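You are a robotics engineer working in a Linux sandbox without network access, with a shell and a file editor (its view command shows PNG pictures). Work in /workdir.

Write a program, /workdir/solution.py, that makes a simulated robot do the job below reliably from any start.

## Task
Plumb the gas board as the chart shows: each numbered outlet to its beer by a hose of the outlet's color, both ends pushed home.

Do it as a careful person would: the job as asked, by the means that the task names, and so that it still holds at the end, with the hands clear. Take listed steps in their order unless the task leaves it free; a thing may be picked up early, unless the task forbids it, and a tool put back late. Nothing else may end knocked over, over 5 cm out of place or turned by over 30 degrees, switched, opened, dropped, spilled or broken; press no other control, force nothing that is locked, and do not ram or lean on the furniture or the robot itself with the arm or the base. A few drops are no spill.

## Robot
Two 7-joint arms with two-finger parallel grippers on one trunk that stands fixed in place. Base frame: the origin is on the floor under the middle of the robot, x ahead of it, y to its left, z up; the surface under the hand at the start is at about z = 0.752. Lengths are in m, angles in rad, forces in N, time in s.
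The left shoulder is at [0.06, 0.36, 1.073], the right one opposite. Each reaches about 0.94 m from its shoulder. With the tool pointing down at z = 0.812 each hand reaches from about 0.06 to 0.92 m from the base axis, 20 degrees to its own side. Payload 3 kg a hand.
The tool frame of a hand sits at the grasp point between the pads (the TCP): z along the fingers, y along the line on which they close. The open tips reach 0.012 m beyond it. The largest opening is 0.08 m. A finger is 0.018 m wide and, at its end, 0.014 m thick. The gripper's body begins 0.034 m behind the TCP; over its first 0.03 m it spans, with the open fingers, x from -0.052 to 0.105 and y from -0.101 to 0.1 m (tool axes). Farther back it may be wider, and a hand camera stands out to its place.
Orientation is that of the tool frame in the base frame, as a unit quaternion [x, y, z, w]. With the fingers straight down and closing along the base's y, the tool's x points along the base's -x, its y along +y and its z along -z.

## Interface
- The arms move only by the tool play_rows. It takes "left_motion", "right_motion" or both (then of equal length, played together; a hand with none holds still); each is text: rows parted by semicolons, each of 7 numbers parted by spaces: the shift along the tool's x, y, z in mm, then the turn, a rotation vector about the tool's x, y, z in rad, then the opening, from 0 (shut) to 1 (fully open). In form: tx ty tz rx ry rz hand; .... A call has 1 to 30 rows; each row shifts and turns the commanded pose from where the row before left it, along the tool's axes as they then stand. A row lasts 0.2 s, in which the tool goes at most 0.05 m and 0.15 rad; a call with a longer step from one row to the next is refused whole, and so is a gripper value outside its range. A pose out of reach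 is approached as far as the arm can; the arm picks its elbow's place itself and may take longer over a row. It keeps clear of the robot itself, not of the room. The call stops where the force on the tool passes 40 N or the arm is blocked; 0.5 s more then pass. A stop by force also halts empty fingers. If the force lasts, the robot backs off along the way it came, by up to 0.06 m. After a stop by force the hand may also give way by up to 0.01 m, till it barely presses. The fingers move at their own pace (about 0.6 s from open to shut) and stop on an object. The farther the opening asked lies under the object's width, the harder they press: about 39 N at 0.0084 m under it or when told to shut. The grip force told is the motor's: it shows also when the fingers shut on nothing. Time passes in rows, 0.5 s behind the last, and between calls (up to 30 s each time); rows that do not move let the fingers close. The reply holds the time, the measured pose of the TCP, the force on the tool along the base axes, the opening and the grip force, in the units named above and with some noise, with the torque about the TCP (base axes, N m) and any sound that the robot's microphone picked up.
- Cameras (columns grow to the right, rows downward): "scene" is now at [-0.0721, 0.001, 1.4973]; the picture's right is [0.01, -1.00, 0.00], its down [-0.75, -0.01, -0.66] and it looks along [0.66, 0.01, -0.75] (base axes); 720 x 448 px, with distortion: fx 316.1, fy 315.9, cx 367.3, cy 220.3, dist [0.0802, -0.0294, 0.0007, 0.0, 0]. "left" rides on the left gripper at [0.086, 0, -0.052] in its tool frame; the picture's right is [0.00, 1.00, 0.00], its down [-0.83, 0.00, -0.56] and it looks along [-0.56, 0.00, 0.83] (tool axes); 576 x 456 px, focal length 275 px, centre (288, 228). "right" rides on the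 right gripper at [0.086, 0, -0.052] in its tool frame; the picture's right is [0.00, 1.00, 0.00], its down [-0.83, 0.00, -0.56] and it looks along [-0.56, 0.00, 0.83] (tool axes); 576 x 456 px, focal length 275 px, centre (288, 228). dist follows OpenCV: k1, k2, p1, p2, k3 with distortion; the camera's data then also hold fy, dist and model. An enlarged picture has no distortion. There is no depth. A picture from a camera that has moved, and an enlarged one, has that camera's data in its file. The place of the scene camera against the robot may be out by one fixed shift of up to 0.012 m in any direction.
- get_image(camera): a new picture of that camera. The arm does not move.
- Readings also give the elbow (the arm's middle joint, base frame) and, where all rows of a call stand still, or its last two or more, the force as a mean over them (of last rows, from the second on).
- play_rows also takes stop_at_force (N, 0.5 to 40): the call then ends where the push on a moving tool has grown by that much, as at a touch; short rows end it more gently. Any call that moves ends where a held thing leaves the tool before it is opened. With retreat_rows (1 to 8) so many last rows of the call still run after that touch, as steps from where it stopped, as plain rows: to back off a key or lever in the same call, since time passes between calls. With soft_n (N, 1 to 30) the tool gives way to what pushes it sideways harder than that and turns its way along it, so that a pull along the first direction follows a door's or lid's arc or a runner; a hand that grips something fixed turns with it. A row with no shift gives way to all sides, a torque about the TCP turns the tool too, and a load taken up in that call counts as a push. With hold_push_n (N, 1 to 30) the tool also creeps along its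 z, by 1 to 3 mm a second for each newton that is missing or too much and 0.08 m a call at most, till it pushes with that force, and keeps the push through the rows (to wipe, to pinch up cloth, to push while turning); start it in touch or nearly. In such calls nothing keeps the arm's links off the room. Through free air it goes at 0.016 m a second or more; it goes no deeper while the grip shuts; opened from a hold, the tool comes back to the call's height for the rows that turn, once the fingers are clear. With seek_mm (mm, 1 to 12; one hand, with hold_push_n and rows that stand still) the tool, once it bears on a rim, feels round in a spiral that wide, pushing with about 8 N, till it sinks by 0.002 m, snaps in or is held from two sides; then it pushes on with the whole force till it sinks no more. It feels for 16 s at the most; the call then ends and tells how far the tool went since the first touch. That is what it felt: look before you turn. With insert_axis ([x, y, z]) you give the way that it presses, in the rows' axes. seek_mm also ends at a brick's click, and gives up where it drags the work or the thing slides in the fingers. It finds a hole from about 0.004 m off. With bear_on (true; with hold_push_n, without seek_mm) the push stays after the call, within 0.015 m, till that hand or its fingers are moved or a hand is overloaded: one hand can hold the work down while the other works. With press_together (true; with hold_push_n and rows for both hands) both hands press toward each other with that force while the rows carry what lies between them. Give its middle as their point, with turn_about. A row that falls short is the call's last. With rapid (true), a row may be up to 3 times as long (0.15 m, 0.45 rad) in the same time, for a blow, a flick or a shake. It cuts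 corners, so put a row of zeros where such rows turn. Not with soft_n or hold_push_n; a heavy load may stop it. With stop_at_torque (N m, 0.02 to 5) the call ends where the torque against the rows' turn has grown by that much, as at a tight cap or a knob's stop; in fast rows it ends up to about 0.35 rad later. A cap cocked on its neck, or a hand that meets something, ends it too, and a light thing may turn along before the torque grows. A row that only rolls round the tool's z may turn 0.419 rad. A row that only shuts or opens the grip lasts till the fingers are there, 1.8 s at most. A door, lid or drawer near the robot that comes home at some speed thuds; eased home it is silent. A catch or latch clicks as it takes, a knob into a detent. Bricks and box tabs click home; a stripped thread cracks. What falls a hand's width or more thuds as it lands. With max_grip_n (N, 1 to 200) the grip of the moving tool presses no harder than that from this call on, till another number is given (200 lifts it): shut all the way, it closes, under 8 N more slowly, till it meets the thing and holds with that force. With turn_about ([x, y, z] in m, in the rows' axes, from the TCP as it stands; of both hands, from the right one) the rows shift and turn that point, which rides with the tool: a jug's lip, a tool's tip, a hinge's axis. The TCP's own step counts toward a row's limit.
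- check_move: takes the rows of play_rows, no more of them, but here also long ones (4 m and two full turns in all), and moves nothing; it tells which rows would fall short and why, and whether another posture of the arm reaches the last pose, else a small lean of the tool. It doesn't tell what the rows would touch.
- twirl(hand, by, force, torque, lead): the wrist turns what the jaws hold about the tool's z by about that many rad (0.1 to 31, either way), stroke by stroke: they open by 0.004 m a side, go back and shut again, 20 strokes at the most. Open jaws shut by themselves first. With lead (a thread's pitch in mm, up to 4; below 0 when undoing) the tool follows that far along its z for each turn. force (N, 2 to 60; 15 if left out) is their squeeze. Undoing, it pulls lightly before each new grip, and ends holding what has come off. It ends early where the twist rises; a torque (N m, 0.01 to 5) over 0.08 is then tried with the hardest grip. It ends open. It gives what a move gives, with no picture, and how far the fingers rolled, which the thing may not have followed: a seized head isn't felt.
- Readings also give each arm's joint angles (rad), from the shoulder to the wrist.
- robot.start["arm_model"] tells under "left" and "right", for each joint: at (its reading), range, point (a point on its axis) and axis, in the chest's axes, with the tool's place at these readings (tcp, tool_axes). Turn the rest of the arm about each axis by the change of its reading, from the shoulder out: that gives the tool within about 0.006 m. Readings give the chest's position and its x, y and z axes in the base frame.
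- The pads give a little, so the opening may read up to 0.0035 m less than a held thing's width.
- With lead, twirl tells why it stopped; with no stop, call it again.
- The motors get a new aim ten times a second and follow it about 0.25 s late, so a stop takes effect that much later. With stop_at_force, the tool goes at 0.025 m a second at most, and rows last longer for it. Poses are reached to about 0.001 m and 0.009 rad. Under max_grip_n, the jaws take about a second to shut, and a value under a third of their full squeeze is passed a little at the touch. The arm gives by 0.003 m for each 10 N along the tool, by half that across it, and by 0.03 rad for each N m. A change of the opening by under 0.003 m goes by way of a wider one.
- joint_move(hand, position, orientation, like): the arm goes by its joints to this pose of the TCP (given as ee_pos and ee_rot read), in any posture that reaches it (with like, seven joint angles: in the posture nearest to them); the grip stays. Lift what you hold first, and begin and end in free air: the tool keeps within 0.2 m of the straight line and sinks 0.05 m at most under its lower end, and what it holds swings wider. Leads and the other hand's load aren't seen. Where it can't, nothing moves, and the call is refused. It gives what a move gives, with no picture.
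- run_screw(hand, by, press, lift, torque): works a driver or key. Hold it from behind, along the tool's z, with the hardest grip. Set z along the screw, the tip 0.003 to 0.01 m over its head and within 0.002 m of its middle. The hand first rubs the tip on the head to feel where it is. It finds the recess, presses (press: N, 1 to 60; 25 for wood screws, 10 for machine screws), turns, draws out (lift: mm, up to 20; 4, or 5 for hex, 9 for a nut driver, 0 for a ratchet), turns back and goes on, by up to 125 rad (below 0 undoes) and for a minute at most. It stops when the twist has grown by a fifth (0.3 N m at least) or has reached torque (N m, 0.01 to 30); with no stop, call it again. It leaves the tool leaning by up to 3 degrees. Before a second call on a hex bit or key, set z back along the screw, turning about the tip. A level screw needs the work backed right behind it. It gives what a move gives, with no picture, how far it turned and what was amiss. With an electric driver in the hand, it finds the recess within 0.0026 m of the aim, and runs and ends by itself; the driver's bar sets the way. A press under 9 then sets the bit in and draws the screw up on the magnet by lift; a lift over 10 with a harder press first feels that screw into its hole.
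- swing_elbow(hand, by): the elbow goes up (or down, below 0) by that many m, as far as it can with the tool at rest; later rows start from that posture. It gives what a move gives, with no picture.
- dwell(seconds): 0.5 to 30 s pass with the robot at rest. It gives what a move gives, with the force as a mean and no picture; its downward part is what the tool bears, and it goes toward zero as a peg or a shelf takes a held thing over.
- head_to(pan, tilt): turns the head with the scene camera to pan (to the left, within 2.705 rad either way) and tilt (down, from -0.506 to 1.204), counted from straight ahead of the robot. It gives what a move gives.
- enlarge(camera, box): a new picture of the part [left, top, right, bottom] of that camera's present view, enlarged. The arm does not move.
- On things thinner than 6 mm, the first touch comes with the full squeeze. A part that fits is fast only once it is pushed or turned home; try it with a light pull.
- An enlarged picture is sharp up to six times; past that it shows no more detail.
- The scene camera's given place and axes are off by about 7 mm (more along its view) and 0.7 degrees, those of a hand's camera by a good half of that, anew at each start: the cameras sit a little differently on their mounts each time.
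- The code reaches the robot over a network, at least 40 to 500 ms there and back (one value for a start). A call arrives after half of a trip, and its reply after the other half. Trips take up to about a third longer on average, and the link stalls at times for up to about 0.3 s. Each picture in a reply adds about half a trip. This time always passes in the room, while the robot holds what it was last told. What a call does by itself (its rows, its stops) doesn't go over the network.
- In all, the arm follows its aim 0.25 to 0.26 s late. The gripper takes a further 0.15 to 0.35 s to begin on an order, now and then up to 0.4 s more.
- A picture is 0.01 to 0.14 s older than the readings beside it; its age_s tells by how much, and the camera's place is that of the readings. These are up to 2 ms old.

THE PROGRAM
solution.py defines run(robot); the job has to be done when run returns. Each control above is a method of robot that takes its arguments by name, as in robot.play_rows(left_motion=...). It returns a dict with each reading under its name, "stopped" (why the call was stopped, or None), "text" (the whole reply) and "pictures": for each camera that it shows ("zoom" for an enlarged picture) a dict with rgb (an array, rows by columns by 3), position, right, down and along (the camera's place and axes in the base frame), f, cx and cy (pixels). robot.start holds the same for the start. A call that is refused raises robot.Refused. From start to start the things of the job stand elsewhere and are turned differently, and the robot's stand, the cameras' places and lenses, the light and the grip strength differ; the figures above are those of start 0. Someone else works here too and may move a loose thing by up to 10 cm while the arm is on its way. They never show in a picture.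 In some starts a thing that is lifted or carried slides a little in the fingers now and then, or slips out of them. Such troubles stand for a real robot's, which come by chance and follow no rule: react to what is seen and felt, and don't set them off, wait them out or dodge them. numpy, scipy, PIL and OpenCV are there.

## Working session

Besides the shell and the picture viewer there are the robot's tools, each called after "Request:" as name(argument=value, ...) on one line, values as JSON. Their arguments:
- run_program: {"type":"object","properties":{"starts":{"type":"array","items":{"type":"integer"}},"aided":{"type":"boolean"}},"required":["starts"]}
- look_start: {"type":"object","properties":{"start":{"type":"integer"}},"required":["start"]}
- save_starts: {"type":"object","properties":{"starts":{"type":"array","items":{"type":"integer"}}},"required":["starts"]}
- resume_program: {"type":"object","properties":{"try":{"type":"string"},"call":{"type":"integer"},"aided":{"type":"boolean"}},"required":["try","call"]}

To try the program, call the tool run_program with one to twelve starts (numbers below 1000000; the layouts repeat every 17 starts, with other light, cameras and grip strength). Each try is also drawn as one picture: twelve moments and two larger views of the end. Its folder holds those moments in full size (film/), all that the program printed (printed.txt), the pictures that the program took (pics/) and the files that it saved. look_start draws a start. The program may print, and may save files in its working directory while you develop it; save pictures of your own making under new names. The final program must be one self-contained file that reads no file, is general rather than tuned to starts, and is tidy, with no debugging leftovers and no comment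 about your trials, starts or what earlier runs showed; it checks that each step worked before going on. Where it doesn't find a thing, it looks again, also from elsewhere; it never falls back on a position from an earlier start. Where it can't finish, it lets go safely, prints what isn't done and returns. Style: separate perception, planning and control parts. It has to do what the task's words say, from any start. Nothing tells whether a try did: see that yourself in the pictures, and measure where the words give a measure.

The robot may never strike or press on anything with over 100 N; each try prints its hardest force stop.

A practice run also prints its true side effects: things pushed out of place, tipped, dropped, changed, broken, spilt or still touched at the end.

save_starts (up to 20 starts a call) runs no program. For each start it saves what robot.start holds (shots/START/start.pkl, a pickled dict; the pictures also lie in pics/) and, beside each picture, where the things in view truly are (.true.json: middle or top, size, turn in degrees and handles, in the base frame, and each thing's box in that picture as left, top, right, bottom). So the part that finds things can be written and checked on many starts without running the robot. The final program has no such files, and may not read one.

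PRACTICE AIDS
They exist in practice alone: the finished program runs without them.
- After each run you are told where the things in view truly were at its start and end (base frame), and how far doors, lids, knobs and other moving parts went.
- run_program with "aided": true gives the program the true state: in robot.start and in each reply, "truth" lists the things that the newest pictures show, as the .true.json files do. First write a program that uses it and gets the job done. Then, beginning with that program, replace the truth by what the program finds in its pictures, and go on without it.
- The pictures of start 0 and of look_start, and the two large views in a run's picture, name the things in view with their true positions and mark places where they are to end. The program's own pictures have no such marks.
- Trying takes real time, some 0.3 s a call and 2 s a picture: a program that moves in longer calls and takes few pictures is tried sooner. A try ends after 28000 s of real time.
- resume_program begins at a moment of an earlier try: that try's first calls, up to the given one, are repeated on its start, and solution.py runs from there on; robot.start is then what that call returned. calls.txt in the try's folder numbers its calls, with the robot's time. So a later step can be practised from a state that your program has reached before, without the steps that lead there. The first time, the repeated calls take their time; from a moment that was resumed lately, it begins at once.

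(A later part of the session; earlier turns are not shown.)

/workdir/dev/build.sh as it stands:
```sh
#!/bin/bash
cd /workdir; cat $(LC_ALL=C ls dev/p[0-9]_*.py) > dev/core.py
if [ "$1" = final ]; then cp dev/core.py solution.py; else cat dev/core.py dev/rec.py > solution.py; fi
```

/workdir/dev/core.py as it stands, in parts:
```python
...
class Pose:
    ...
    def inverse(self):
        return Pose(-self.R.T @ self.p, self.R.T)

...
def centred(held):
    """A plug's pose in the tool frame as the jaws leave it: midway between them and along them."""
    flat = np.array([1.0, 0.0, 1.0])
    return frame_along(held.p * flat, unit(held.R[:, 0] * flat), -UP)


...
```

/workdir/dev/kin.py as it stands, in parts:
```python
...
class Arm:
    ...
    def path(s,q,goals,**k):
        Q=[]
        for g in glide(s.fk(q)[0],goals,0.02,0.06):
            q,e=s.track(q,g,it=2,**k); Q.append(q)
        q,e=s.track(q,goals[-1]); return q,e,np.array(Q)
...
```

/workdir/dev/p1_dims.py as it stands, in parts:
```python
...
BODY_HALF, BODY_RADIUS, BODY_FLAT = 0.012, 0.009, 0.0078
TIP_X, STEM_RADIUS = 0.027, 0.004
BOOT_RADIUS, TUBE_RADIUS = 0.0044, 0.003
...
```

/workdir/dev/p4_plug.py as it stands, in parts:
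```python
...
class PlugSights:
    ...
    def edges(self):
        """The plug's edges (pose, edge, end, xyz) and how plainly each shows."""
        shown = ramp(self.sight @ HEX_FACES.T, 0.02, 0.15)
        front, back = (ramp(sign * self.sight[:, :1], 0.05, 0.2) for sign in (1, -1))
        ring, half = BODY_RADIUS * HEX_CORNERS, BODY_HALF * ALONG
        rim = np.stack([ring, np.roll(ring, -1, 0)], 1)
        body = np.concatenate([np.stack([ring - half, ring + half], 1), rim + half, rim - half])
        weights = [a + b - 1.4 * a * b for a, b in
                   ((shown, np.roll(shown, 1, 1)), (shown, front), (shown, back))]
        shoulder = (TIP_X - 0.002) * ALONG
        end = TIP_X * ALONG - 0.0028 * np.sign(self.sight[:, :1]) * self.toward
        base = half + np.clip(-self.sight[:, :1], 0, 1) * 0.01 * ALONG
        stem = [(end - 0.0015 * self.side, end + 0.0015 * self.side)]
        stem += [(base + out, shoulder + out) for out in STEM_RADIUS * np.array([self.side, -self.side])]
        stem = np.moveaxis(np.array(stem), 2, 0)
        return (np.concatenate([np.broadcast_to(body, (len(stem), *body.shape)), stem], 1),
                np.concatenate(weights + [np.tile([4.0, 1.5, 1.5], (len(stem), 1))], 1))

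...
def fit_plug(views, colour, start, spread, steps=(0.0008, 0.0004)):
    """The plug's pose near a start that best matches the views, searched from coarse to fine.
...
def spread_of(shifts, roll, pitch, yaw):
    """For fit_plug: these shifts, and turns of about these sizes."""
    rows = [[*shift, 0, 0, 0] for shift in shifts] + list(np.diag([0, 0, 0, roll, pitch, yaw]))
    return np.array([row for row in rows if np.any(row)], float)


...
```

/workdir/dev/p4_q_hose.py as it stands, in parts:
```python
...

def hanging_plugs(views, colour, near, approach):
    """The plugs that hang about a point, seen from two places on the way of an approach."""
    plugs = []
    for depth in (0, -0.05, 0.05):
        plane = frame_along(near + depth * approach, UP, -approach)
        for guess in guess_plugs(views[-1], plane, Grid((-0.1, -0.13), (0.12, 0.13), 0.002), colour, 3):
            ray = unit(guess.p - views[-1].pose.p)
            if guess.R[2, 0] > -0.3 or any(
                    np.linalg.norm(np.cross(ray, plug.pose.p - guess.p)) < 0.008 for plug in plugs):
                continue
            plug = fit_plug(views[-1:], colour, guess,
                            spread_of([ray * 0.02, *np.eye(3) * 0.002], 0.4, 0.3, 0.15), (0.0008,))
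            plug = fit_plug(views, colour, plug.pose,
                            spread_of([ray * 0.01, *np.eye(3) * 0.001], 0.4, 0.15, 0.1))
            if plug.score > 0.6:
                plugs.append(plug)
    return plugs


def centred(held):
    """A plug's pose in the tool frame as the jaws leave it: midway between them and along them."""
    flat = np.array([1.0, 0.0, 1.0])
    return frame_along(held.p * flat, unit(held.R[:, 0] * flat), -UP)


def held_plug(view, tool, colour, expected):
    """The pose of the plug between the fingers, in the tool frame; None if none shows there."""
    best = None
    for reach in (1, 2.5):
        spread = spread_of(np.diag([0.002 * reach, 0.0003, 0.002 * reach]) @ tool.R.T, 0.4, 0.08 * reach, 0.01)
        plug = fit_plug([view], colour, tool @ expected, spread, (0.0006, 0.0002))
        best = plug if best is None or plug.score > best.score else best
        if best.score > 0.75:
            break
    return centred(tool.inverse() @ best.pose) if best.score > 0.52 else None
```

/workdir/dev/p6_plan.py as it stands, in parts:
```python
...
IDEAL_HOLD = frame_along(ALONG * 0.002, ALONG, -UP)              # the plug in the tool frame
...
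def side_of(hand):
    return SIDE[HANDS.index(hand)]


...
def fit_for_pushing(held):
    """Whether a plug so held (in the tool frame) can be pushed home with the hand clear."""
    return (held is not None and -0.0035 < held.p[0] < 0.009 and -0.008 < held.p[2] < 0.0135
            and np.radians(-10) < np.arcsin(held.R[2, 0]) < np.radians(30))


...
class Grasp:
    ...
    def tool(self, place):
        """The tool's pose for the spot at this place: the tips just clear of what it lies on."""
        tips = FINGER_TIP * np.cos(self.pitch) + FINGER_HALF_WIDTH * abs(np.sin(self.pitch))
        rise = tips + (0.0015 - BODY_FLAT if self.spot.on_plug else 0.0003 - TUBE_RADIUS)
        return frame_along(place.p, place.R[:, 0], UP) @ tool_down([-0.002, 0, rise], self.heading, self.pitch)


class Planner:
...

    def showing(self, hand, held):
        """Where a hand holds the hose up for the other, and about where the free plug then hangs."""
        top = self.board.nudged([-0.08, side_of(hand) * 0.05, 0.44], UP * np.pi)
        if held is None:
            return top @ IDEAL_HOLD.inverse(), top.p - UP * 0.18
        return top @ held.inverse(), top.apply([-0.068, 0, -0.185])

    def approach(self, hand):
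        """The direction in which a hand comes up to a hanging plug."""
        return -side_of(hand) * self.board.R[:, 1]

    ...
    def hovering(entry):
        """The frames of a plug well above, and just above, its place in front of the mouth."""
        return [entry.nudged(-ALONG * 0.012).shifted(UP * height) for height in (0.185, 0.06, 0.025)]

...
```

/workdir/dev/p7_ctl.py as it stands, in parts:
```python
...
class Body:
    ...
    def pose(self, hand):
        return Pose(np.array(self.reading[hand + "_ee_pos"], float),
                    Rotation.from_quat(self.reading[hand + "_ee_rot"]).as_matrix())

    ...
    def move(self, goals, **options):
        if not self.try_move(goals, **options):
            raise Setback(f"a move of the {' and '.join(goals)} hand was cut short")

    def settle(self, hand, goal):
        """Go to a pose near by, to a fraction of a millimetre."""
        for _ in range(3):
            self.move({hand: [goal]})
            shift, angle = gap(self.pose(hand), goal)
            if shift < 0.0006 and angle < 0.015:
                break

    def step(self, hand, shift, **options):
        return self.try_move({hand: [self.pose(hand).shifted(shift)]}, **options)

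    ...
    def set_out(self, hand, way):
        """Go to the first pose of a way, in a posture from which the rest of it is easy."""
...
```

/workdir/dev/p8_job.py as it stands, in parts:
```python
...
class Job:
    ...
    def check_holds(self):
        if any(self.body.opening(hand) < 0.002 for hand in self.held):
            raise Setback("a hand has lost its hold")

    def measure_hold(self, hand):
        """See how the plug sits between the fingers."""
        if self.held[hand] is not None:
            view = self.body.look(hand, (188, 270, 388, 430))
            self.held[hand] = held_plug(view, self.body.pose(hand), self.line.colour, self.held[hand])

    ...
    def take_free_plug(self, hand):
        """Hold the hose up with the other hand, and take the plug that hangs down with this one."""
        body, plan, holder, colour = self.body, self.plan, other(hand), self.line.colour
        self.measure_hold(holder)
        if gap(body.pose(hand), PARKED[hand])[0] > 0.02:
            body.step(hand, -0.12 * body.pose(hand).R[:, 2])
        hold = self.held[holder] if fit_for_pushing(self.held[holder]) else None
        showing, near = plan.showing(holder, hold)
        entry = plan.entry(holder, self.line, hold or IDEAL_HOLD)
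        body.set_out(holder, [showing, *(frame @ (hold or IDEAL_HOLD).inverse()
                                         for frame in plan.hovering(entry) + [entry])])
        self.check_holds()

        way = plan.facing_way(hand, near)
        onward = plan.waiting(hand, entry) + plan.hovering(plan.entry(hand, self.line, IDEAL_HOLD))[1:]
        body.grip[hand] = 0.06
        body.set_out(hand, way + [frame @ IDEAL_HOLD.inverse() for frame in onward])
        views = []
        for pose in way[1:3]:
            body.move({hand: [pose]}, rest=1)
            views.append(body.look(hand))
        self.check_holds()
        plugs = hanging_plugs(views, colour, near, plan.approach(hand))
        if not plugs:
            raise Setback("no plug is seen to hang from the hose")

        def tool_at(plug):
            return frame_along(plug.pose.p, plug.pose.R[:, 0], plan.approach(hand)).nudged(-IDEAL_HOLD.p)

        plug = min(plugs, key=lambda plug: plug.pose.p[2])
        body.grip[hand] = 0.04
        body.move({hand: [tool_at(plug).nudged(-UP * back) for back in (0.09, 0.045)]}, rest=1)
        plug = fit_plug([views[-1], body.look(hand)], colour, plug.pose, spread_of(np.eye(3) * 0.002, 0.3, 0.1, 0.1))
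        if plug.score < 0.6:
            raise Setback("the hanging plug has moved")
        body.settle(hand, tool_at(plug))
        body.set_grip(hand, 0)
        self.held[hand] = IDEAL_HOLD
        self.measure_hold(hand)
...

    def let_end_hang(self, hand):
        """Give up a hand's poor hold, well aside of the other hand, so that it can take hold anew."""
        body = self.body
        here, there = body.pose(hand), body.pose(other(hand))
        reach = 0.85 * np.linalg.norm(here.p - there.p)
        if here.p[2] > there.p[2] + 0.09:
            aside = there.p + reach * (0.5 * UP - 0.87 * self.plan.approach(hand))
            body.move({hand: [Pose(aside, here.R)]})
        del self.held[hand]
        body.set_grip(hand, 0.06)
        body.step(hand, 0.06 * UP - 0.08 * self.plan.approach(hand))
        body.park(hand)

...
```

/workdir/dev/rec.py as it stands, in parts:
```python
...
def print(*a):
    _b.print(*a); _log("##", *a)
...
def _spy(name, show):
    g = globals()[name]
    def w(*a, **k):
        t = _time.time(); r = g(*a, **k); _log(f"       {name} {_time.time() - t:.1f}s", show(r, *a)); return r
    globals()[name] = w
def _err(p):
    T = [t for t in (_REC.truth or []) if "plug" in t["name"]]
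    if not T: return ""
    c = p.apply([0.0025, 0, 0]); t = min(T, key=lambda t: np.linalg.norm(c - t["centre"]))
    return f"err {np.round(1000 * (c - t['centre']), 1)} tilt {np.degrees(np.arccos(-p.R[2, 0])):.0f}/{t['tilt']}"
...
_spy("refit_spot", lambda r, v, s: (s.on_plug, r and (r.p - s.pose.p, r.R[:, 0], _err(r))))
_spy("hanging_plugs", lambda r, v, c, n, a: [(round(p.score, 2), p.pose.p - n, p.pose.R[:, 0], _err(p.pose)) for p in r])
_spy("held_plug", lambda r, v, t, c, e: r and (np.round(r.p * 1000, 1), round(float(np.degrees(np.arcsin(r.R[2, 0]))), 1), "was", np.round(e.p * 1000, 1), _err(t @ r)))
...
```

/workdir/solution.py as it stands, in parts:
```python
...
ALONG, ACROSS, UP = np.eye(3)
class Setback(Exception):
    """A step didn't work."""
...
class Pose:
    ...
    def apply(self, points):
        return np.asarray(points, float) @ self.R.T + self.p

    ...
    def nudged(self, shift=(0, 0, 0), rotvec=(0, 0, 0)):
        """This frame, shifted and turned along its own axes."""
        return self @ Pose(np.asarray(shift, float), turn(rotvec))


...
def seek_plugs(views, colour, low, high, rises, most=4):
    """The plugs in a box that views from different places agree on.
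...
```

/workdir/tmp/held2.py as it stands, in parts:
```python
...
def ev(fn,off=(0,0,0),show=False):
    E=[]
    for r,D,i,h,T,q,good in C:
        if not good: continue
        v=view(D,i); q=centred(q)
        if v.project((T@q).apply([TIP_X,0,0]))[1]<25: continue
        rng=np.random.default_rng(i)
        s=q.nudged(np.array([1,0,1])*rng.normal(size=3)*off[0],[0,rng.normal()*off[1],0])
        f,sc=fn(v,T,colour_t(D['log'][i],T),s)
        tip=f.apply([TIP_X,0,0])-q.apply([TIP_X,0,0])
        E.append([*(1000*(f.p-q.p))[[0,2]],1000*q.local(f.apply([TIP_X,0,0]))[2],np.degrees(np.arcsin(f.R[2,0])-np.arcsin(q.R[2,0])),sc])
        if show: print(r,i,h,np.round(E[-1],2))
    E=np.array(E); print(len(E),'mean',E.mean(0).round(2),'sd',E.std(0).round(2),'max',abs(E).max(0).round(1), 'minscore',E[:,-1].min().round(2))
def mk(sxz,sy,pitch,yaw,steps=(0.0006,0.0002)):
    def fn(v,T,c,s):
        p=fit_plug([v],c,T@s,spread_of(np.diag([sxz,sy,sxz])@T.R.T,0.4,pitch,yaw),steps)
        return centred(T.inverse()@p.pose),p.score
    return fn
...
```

```bash
cd /workdir; grep -E "plug_in/(settle|push_home)" runs/010_start8/log.txt | sed -E 's/q\[[^]]*\]//' | cut -c1-200 | head -50
```

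```text
  62 [ 97.7] plug_in_first/plug_in/settle/move | r [ 0.676 -0.221  0.792] F[-0.2 -1.   0.3]  op 15.9 16.5 
  63 [100.2] plug_in_first/plug_in/push_home/step | r [ 0.676 -0.224  0.792] F[ 0.3  0.9 -0.5]  op 15.9 16.5  STOP stopped in row 10 (right hand): the force on the tool changed by as much as was asked
  64 [104.7] plug_in_first/plug_in/push_home/hold_still | r [ 0.676 -0.239  0.791] F[ 0.6  8.8 -1.5]  op 15.8 15.1 snap STOP stopped in row 2 (right hand): it sank and bears again, or is held from two
  65 [105.8] plug_in_first/plug_in/push_home/relax/hold_still | r [ 0.676 -0.239  0.791] F[ 0.2  3.6 -0.7]  op 15.8 15.1 
  66 [106.8] plug_in_first/plug_in/push_home/relax/step | r [ 0.676 -0.239  0.791] F[ 0.2 -2.1 -0.3]  op 15.8 15.1 
  67 [107.8] plug_in_first/plug_in/push_home/relax/hold_still | r [ 0.676 -0.239  0.791] F[ 0.  -2.4  0.5]  op 15.8 15.1 
  68 [109.3] plug_in_first/plug_in/push_home/step | r [ 0.676 -0.239  0.791] F[-0.6 -7.5  1.1]  op 15.8 15.1 
  69 [110.1] plug_in_first/plug_in/push_home/step | r [ 0.676 -0.239  0.791] F[ 0.  -3.2  0.6]  op 15.8 15.1 
  77 [122.1] plug_in_second/plug_in/settle/move | l [ 0.544 -0.038  0.781] F[ 0.2  0.5 -0.4]  op 15.8 27.0 
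  78 [122.9] plug_in_second/plug_in/settle/move | l [ 0.545 -0.038  0.78 ] F[ 0.7  0.  -0.3]  op 15.8 27.0 
  79 [123.8] plug_in_second/plug_in/settle/move | l [ 0.543 -0.038  0.78 ] F[-0.5 -0.6  0.1]  op 15.8 27.0 
  80 [127.4] plug_in_second/plug_in/push_home/step | l [ 0.544 -0.02   0.78 ] F[  4.9 -13.9   0.2]  op 15.8 27.0 snap
  81 [128.5] plug_in_second/plug_in/push_home/relax/hold_still | l [ 0.544 -0.02   0.78 ] F[  4.8 -14.2   0.1]  op 15.8 27.0 
  82 [129.3] plug_in_second/plug_in/push_home/relax/step | l [ 0.544 -0.02   0.78 ] F[-2.3 -3.3 -0.4]  op 15.8 27.0 
  83 [130.4] plug_in_second/plug_in/push_home/relax/hold_still | l [ 0.544 -0.02   0.78 ] F[-0.8 -4.2  0.1]  op 15.8 27.0 
  84 [131.2] plug_in_second/plug_in/push_home/relax/step | l [ 0.544 -0.02   0.78 ] F[-1.4 -3.1 -0.1]  op 15.8 27.0 
  85 [132.3] plug_in_second/plug_in/push_home/relax/hold_still | l [ 0.544 -0.02   0.78 ] F[-1.5 -2.2  0.2]  op 15.8 27.0 
  86 [133.7] plug_in_second/plug_in/push_home/step | l [ 0.544 -0.02   0.78 ] F[-3.9  4.4  2.3]  op 15.8 27.0 
  87 [134.6] plug_in_second/plug_in/push_home/step | l [ 0.544 -0.02   0.78 ] F[-1.  -2.6  1.2]  op 15.8 27.0 
 125 [193.4] plug_in_first/plug_in/settle/move | r [ 0.632 -0.222  0.791] F[ 0.3  0.3 -0.5]  op 15.9 16.8 
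 126 [196.1] plug_in_first/plug_in/push_home/step | r [ 0.631 -0.227  0.789] F[ 1.4  1.8 -2.9]  op 15.9 16.8  STOP stopped in row 10 (right hand): the force on the tool changed by as much as was asked
 127 [199.6] plug_in_first/plug_in/push_home/hold_still | r [ 0.632 -0.24   0.789] F[ 0.1  9.6 -2.5]  op 15.9 16.8 snap STOP stopped in row 2 (right hand): it sank and bears again, or is held from two
 128 [200.7] plug_in_first/plug_in/push_home/relax/hold_still | r [ 0.632 -0.24   0.789] F[-0.5  1.1  0.1]  op 15.9 16.8 
 129 [202.1] plug_in_first/plug_in/push_home/step | r [ 0.632 -0.24   0.789] F[-0.6 -4.8  1.2]  op 15.9 16.8 
 130 [203.0] plug_in_first/plug_in/push_home/step | r [ 0.632 -0.24   0.789] F[ 0.4 -0.3  0.1]  op 15.9 16.8 
 138 [214.7] plug_in_second/plug_in/settle/move | l [ 0.72  -0.038  0.784] F[-0.6  1.  -0.2]  op 15.9 26.8 
 139 [215.5] plug_in_second/plug_in/settle/move | l [ 0.72  -0.037  0.783] F[0.1 0.  0.7]  op 15.9 26.8 
 140 [216.4] plug_in_second/plug_in/settle/move | l [ 0.719 -0.037  0.784] F[0.3 1.1 0.6]  op 15.9 26.8 
 141 [219.9] plug_in_second/plug_in/push_home/step | l [ 0.72  -0.022  0.784] F[-0.3 -0.7 -0.4]  op 15.6 26.8  STOP stopped in row 14 (left hand): the force on the tool changed by as much as was asked
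 142 [227.2] plug_in_second/plug_in/push_home/hold_still | l [ 0.719 -0.018  0.784] F[ 1.8 -8.9  0.1]  op 15.2 26.8 snap STOP stopped in row 2 (left hand): it sank and bears again, or is held from two
 143 [228.3] plug_in_second/plug_in/push_home/relax/hold_still | l [ 0.719 -0.018  0.784] F[ 0.7 -2.7 -0.1]  op 15.2 26.8 
 144 [229.8] plug_in_second/plug_in/push_home/step | l [ 0.719 -0.018  0.784] F[-1.8  2.7  0.6]  op 15.2 26.8 
 145 [230.6] plug_in_second/plug_in/push_home/step | l [ 0.719 -0.018  0.784] F[ 0.3 -2.1  0.3]  op 15.2 26.8 
 183 [289.0] plug_in_first/plug_in/settle/move | l [ 0.676 -0.037  0.79 ] F[-1.  0.  0.]  op 17.0 15.8 
 184 [289.9] plug_in_first/plug_in/settle/move | l [ 0.676 -0.039  0.79 ] F[ 0.   0.5 -0.3]  op 17.0 15.8 
 185 [290.9] plug_in_first/plug_in/settle/move | l [ 0.677 -0.037  0.79 ] F[0.  0.4 0.2]  op 17.0 15.8 
 186 [294.5] plug_in_first/plug_in/push_home/step | l [ 0.676 -0.02   0.789] F[  3.4 -14.9  -4.1]  op 17.0 15.7 snap
 187 [295.6] plug_in_first/plug_in/push_home/relax/hold_still | l [ 0.676 -0.02   0.789] F[  3.2 -15.1  -3.7]  op 17.0 15.7 
 188 [296.4] plug_in_first/plug_in/push_home/relax/step | l [ 0.676 -0.02   0.789] F[-2.9 -7.1  0.7]  op 17.0 15.7 
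 189 [297.5] plug_in_first/plug_in/push_home/relax/hold_still | l [ 0.676 -0.02   0.789] F[-2.6 -6.8  0.2]  op 17.0 15.7 
 190 [298.3] plug_in_first/plug_in/push_home/relax/step | l [ 0.676 -0.02   0.789] F[-2.9 -3.5  1.9]  op 17.0 15.7 
 191 [299.4] plug_in_first/plug_in/push_home/relax/hold_still | l [ 0.676 -0.02   0.789] F[-2.3 -2.3  0.3]  op 17.0 15.7 
 192 [300.2] plug_in_first/plug_in/push_home/relax/step | l [ 0.676 -0.02   0.789] F[-2.  -1.5  0.2]  op 17.0 15.7 
 193 [301.7] plug_in_first/plug_in/push_home/step | l [ 0.676 -0.02   0.789] F[-2.8  3.7  2.6]  op 17.0 15.7 
 194 [302.5] plug_in_first/plug_in/push_home/step | l [ 0.676 -0.02   0.789] F[-3.2  0.2  3. ]  op 17.0 15.7 
 202 [315.6] plug_in_second/plug_in/settle/move | r [ 0.719 -0.222  0.781] F[-0.1 -0.1  0.1]  op 26.9 15.7 
 203 [316.5] plug_in_second/plug_in/settle/move | r [ 0.72  -0.223  0.781] F[0.  0.1 0.1]  op 26.9 15.7 
 204 [317.3] plug_in_second/plug_in/settle/move | r [ 0.72  -0.222  0.78 ] F[ 0.1 -0.4  1.4]  op 26.9 15.7 
 205 [321.0] plug_in_second/plug_in/push_home/step | r [ 0.72 -0.24  0.78] F[ 3.3 11.2 -0.2]  op 26.9 15.7 snap
 206 [322.0] plug_in_second/plug_in/push_home/relax/hold_still | r [ 0.72 -0.24  0.78] F[ 3.  12.3 -0. ]  op 26.9 15.7 
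```

```bash
cd /workdir; cat > tmp/held3.py <<'EOF'
import sys; sys.path.insert(0,'/workdir/tmp')
from held2 import *
base={k:getattr(core,k) for k in ('BODY_RADIUS','BODY_HALF','STEM_RADIUS','TIP_X')}
for k,vals in (('BODY_RADIUS',(0.0086,0.0088,0.009,0.0092)),('BODY_HALF',(0.0115,0.0118,0.0122)),('STEM_RADIUS',(0.0036,0.0038,0.0042)),('TIP_X',(0.026,0.0265,0.0275))):
    for v in vals:
        for kk,vv in base.items(): setattr(core,kk,vv)
        setattr(core,k,v); print(k,v,end=' '); ev(mk(0.002,0.001,0.08,0.01),(0.001,0.03))
EOF
sed -i 's/E.mean(0).round(2)/E.mean(0).round(3)/' tmp/held2.py; python3 tmp/held3.py
```

```text
BODY_RADIUS 0.0086 41 mean [ 0.407 -0.186  0.192  0.     0.777] sd [1.5  1.06 1.54 1.77 0.11] max [4.6 2.7 2.8 5.7 1. ] minscore 0.6
BODY_RADIUS 0.0088 41 mean [-0.143  0.245 -0.368  0.254  0.798] sd [1.22 0.92 1.37 1.59 0.11] max [3.4 2.2 3.3 4.8 1. ] minscore 0.62
BODY_RADIUS 0.009 41 mean [-1.026  0.773 -1.123  0.7    0.81 ] sd [0.93 0.8  1.31 1.58 0.12] max [4.4 2.7 3.6 5.6 1. ] minscore 0.64
BODY_RADIUS 0.0092 41 mean [-1.833  1.282 -1.911  1.259  0.806] sd [0.92 0.83 1.18 1.49 0.12] max [4.3 3.7 4.1 6.4 1. ] minscore 0.63
BODY_HALF 0.0115 41 mean [-0.684  0.573 -1.413  1.752  0.776] sd [1.22 0.77 1.28 1.72 0.11] max [4.6 2.9 4.1 7.5 1. ] minscore 0.61
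BODY_HALF 0.0118 41 mean [-0.775  0.63  -1.104  0.967  0.8  ] sd [1.38 1.   1.4  1.61 0.12] max [4.9 3.1 3.5 6.2 1. ] minscore 0.62
BODY_HALF 0.0122 41 mean [-1.093  0.842 -0.988  0.265  0.813] sd [0.8  0.85 1.22 1.49 0.12] max [3.3 3.  3.2 5.  1. ] minscore 0.62
STEM_RADIUS 0.0036 41 mean [-0.142  0.27  -0.055 -0.463  0.805] sd [0.98 0.82 1.14 1.14 0.12] max [3.2 2.1 2.7 3.1 1. ] minscore 0.56
STEM_RADIUS 0.0038 41 mean [-0.556  0.482 -0.553  0.135  0.812] sd [0.75 0.77 1.08 1.4  0.12] max [2.4 2.3 2.9 5.4 1. ] minscore 0.58
STEM_RADIUS 0.0042 41 mean [-1.74   1.184 -1.982  1.618  0.784] sd [1.17 0.92 1.45 1.7  0.11] max [4.6 3.4 4.4 6.1 1. ] minscore 0.59
TIP_X 0.026 41 mean [-0.469  0.522 -1.122  1.266  0.803] sd [0.82 0.73 1.14 1.48 0.13] max [1.6 2.1 3.2 6.8 1. ] minscore 0.47
TIP_X 0.0265 41 mean [-0.821  0.68  -1.175  1.032  0.813] sd [0.73 0.71 1.08 1.32 0.12] max [2.8 2.3 3.6 6.  1. ] minscore 0.62
TIP_X 0.0275 41 mean [-1.051  0.778 -1.092  0.615  0.798] sd [1.61 1.02 1.43 1.45 0.11] max [4.7 3.1 3.6 5.7 1. ] minscore 0.62
```

```bash
cd /workdir; sed -i 's/TIP_X \* ALONG - 0.0028 \* np.sign/TIP_X * ALONG - TIP_FLAT * np.sign/' dev/p4_plug.py; sed -i 's/^TIP_X, STEM_RADIUS = 0.027, 0.004/TIP_X, TIP_FLAT, STEM_RADIUS = 0.027, 0.0024, 0.0037/' dev/p1_dims.py; bash dev/build.sh; cat > tmp/held3.py <<'EOF'
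import sys; sys.path.insert(0,'/workdir/tmp')
from held2 import *
for tf in (0.002,0.0024,0.0028):
  for sr in (0.0036,0.0037,0.0038):
        core.TIP_FLAT=tf; core.STEM_RADIUS=sr; print(tf,sr,end=' '); ev(mk(0.002,0.001,0.08,0.01),(0.001,0.03))
core.TIP_FLAT=0.0024; core.STEM_RADIUS=0.0037
def two(v,T,c,s):
    out=[]
    for reach in (1,2.5):
        p=fit_plug([v],c,T@s,spread_of(np.diag([0.002*reach,0.001,0.002*reach])@T.R.T,0.4,0.08*reach,0.01),(0.0006,0.0003,0.0002))
        out.append(p)
    p=max(out,key=lambda p:p.score)
    return centred(T.inverse()@p.pose),p.score
ev(two,(0.001,0.03)); ev(two,(0.003,0.1)); ev(two,(0.005,0.2),True)
EOF
python3 tmp/held3.py
```

```text
0.002 0.0036 41 mean [ 0.232  0.103 -0.147  0.104  0.798] sd [1.06 0.76 1.15 1.48 0.12] max [3.  2.1 3.2 5.  1. ] minscore 0.56
0.002 0.0037 41 mean [ 0.123  0.145 -0.365  0.48   0.799] sd [1.02 0.79 1.21 1.41 0.11] max [3.2 2.2 3.9 5.2 1. ] minscore 0.59
0.002 0.0038 41 mean [ 0.016  0.239 -0.487  0.532  0.81 ] sd [0.86 0.77 1.05 1.42 0.12] max [1.9 1.9 2.6 5.4 1. ] minscore 0.61
0.0024 0.0036 41 mean [-0.08   0.232 -0.259  0.045  0.805] sd [0.99 0.76 1.17 1.45 0.12] max [3.1 2.2 3.  6.2 1. ] minscore 0.57
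0.0024 0.0037 41 mean [-0.149  0.295 -0.368  0.16   0.81 ] sd [0.93 0.72 1.03 1.41 0.12] max [3.2 2.  2.7 4.9 1. ] minscore 0.57
0.0024 0.0038 41 mean [-0.326  0.401 -0.587  0.391  0.815] sd [0.84 0.76 1.09 1.45 0.12] max [2.3 2.  2.6 5.3 1. ] minscore 0.59
0.0028 0.0036 41 mean [-0.142  0.27  -0.055 -0.463  0.805] sd [0.98 0.82 1.14 1.14 0.12] max [3.2 2.1 2.7 3.1 1. ] minscore 0.56
0.0028 0.0037 41 mean [-0.505  0.477 -0.42  -0.144  0.809] sd [1.13 0.86 1.27 1.37 0.12] max [4.2 2.7 3.4 4.1 1. ] minscore 0.58
0.0028 0.0038 41 mean [-0.556  0.482 -0.553  0.135  0.812] sd [0.75 0.77 1.08 1.4  0.12] max [2.4 2.3 2.9 5.4 1. ] minscore 0.58
41 mean [-0.067  0.187 -0.26   0.162  0.811] sd [1.16 0.73 1.19 1.39 0.12] max [3.3 1.8 3.  4.  1. ] minscore 0.59
41 mean [ 0.03   0.151 -0.261  0.239  0.811] sd [1.34 1.03 1.21 1.35 0.12] max [5.9 4.5 3.3 4.  1. ] minscore 0.59
010_start2 18 left [-1.01  1.88 -3.18  2.47  0.82]
010_start2 23 left [-0.44 -0.48 -3.63  8.66  0.63]
010_start2 24 right [-1.35  0.48 -0.91  0.92  0.7 ]
010_start2 25 left [ 0.56 -0.19  0.15  0.2   0.96]
010_start2 26 right [-0.71  0.24 -1.03  1.69  0.64]
010_start2 43 left [ 1.15 -0.3   0.31  0.    0.8 ]
010_start2 45 left [ 1.96 -0.11  0.36 -0.46  0.71]
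010_start2 84 right [ 0.05 -0.27  0.4  -0.27  0.76]
010_start2 85 left [ 1.08  0.89 -0.38 -1.07  0.82]
010_start2 86 right [-1.36  0.83 -1.04  0.48  0.83]
010_start2 87 left [ 1.19  0.09 -0.12  0.12  0.72]
010_start2 92 left [ 0.05  1.87 -1.23 -1.27  0.74]
010_start2 98 right [ 0.09  0.09  0.29 -0.79  0.73]
010_start2 100 right [-2.51  2.13 -3.09  2.    0.66]
010_start2 111 left [-1.32  2.21 -2.27  0.11  0.95]
010_start2 113 left [ 0.38  1.11 -1.24  0.28  0.97]
010_start2 118 left [  3.34   1.13   4.02 -10.94   0.6 ]
010_start2 119 right [ 0.11 -0.62  0.62 -0.    0.82]
010_start2 120 left [-0.64  0.13 -0.44  0.66  0.92]
010_start2 121 right [ 0.77 -0.92  1.21 -0.57  0.9 ]
010_start8 37 left [-0.07 -0.34  0.49 -0.33  1.01]
010_start8 39 left [-0.1   0.66 -0.33 -0.7   0.99]
010_start8 50 right [-2.11  1.29 -2.19  1.88  0.68]
010_start8 52 right [ 0.36 -0.07  0.37 -0.63  0.68]
010_start8 63 left [-0.74  0.76 -0.65 -0.27  0.85]
010_start8 65 left [-1.16 -0.19 -0.09  0.57  0.96]
010_start8 77 right [ 0.21 -0.4   0.51 -0.25  0.75]
010_start8 82 right [-0.42  0.26 -0.01 -0.51  0.72]
010_start8 83 left [-0.13  0.48 -0.11 -0.79  0.99]
010_start8 84 right [ 0.94 -0.55  0.55 -0.04  0.93]
010_start8 85 left [ 0.4  -0.44  0.98 -1.13  0.96]
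010_start8 96 right [-2.67  1.77 -3.19  3.03  0.6 ]
010_start8 98 right [ 2.6  -0.86  1.62 -1.62  0.71]
010_start16 37 left [ 1.37 -0.97  2.77 -3.73  0.75]
010_start16 39 left [ 0.85 -0.79  1.12 -0.66  0.84]
010_start16 50 right [-0.76  0.74 -1.52  1.63  0.73]
010_start16 52 right [-1.28  1.11 -1.96  1.75  0.8 ]
010_start16 68 left [ 1.17 -1.56  1.46  0.27  0.63]
010_start16 70 left [ 0.53 -0.27 -0.05  0.69  0.92]
010_start16 106 left [-1.22  0.33 -0.43  0.06  0.94]
010_start16 108 left [ 0.03 -0.37  0.52 -0.32  0.95]
41 mean [-0.02   0.263 -0.278  0.027  0.807] sd [1.24 0.9  1.54 2.48 0.12] max [ 3.3  2.2  4.  10.9  1. ] minscore 0.6
```

```bash
cd /workdir; python3 - <<'EOF'
import re
def sub(p,a,b):
    s=open(p).read(); assert a in s,(p,a); open(p,'w').write(s.replace(a,b))
def between(p,a,b,new):
    s=open(p).read(); i=s.index(a); j=s.index(b,i) if b else len(s); open(p,'w').write(s[:i]+new+s[j:])
between('dev/p4_q_hose.py','def hanging_plugs','def centred','''def hanging_plug(views, colour, near):
    """The lowest plug that hangs about a point, or None."""
    plugs = seek_plugs(views, colour, near - [0.13, 0.11, 0.08], near + [0.13, 0.11, 0.12], (-1.45, -0.3))
    return max(plugs, key=lambda plug: plug.score - 5 * plug.pose.p[2], default=None)


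''')
between('dev/p4_q_hose.py','def held_plug',None,'''def held_plug(view, tool, colour, expected):
    """The pose of the plug between the fingers, in the tool frame; None if none shows there."""
    def fit(shift, pitch):
        spread = spread_of(np.diag([shift, 0.001, shift]) @ tool.R.T, 0.4, pitch, 0.01)
        return fit_plug([view], colour, tool @ expected, spread, (0.0006, 0.0003, 0.0002))

    stayed, slid = fit(0.001, 0.04), fit(0.005, 0.2)
    plug = slid if slid.score > stayed.score + 0.04 else stayed
    return centred(tool.inverse() @ plug.pose) if plug.score > 0.5 else None
''')
between('dev/p6_plan.py','    def showing','    def approach','''    def showing(self, hand):
        """The frame of a plug that is held up for the other hand, and about where the free one hangs."""
        top = self.board.nudged([-0.08, side_of(hand) * 0.05, 0.44], UP * np.pi)
        return top, top.apply([-0.05, 0, -0.185])

''')
between('dev/p7_ctl.py','    def settle','    def step','''    def settle(self, hand, goal):
        """Go to a pose near by, to a fraction of a millimetre."""
        self.move({hand: [goal]})
        for _ in range(2):
            miss = goal.p - self.pose(hand).p
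            if np.linalg.norm(miss) > 0.0007:
                self.step(hand, 0.6 * miss)

''')
p='dev/p8_job.py'
sub(p,'(188, 270, 388, 430)','(173, 243, 403, 425)')
between(p,'        hold = self.held[holder] if fit','        self.check_holds()','''        hold = self.held[holder] if fit_for_pushing(self.held[holder]) else IDEAL_HOLD
        top, near = plan.showing(holder)
        entry = plan.entry(holder, self.line, hold)
        body.set_out(holder, [frame @ hold.inverse() for frame in (top, *plan.hovering(entry), entry)])
''')
between(p,'        plugs = hanging_plugs(','        def tool_at','''        plug = hanging_plug(views, colour, near)
        if plug is None:
            raise Setback("no plug is seen to hang still from the hose")

''')
sub(p,"        plug = min(plugs, key=lambda plug: plug.pose.p[2])\n","")
sub(p,"        self.measure_hold(holder)\n\n    def let_end_hang","\n    def let_end_hang")
sub('dev/rec.py','''_spy("hanging_plugs", lambda r, v, c, n, a: [(round(p.score, 2), p.pose.p - n, p.pose.R[:, 0], _err(p.pose)) for p in r])''','''_spy("hanging_plug", lambda p, v, c, n: p and (round(p.score, 2), p.pose.p - n, p.pose.R[:, 0], _err(p.pose)))''')
EOF
bash dev/build.sh; python3 -m pyflakes solution.py 2>/dev/null | head; python3 -c "import solution"; cat > tmp/held3.py <<'EOF'
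import sys; sys.path.insert(0,'/workdir/tmp')
from held2 import *
def f(v,T,c,s):
    r=held_plug(v,T,c,s); return (r or s),float(r is not None)
ev(f,(0.001,0.03)); ev(f,(0.003,0.1)); ev(f,(0.005,0.2))
EOF
python3 tmp/held3.py; sed -n '/def take_free_plug/,/def let_end_hang/p' dev/p8_job.py
```

```text
41 mean [-0.088  0.224 -0.288  0.149  1.   ] sd [0.71 0.69 0.92 0.96 0.  ] max [2.  1.8 2.8 2.4 1. ] minscore 1.0
41 mean [ 0.026  0.166 -0.346  0.351  1.   ] sd [1.64 1.27 1.52 1.69 0.  ] max [5.9 4.5 4.7 8.1 1. ] minscore 1.0
41 mean [-0.154  0.288 -0.421  0.284  1.   ] sd [1.6  0.95 1.74 2.66 0.  ] max [ 3.5  1.9  4.2 11.   1. ] minscore 1.0
    def take_free_plug(self, hand):
        """Hold the hose up with the other hand, and take the plug that hangs down with this one."""
        body, plan, holder, colour = self.body, self.plan, other(hand), self.line.colour
        self.measure_hold(holder)
        if gap(body.pose(hand), PARKED[hand])[0] > 0.02:
            body.step(hand, -0.12 * body.pose(hand).R[:, 2])
        hold = self.held[holder] if fit_for_pushing(self.held[holder]) else IDEAL_HOLD
        top, near = plan.showing(holder)
        entry = plan.entry(holder, self.line, hold)
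        body.set_out(holder, [frame @ hold.inverse() for frame in (top, *plan.hovering(entry), entry)])
        self.check_holds()

        way = plan.facing_way(hand, near)
        onward = plan.waiting(hand, entry) + plan.hovering(plan.entry(hand, self.line, IDEAL_HOLD))[1:]
        body.grip[hand] = 0.06
        body.set_out(hand, way + [frame @ IDEAL_HOLD.inverse() for frame in onward])
        views = []
        for pose in way[1:3]:
            body.move({hand: [pose]}, rest=1)
            views.append(body.look(hand))
        self.check_holds()
        plug = hanging_plug(views, colour, near)
        if plug is None:
            raise Setback("no plug is seen to hang still from the hose")

        def tool_at(plug):
            return frame_along(plug.pose.p, plug.pose.R[:, 0], plan.approach(hand)).nudged(-IDEAL_HOLD.p)

        body.grip[hand] = 0.04
        body.move({hand: [tool_at(plug).nudged(-UP * back) for back in (0.09, 0.045)]}, rest=1)
        plug = fit_plug([views[-1], body.look(hand)], colour, plug.pose, spread_of(np.eye(3) * 0.002, 0.3, 0.1, 0.1))
        if plug.score < 0.6:
            raise Setback("the hanging plug has moved")
        body.settle(hand, tool_at(plug))
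        body.set_grip(hand, 0)
        self.held[hand] = IDEAL_HOLD
        self.measure_hold(hand)
        if holder in self.held and body.opening(holder) > 0.002 and not fit_for_pushing(self.held[hand]):
            del self.held[hand]
            body.set_grip(hand, 0.04)
            raise Setback("the hanging plug wasn't taken well")

    def let_end_hang(self, hand):
```

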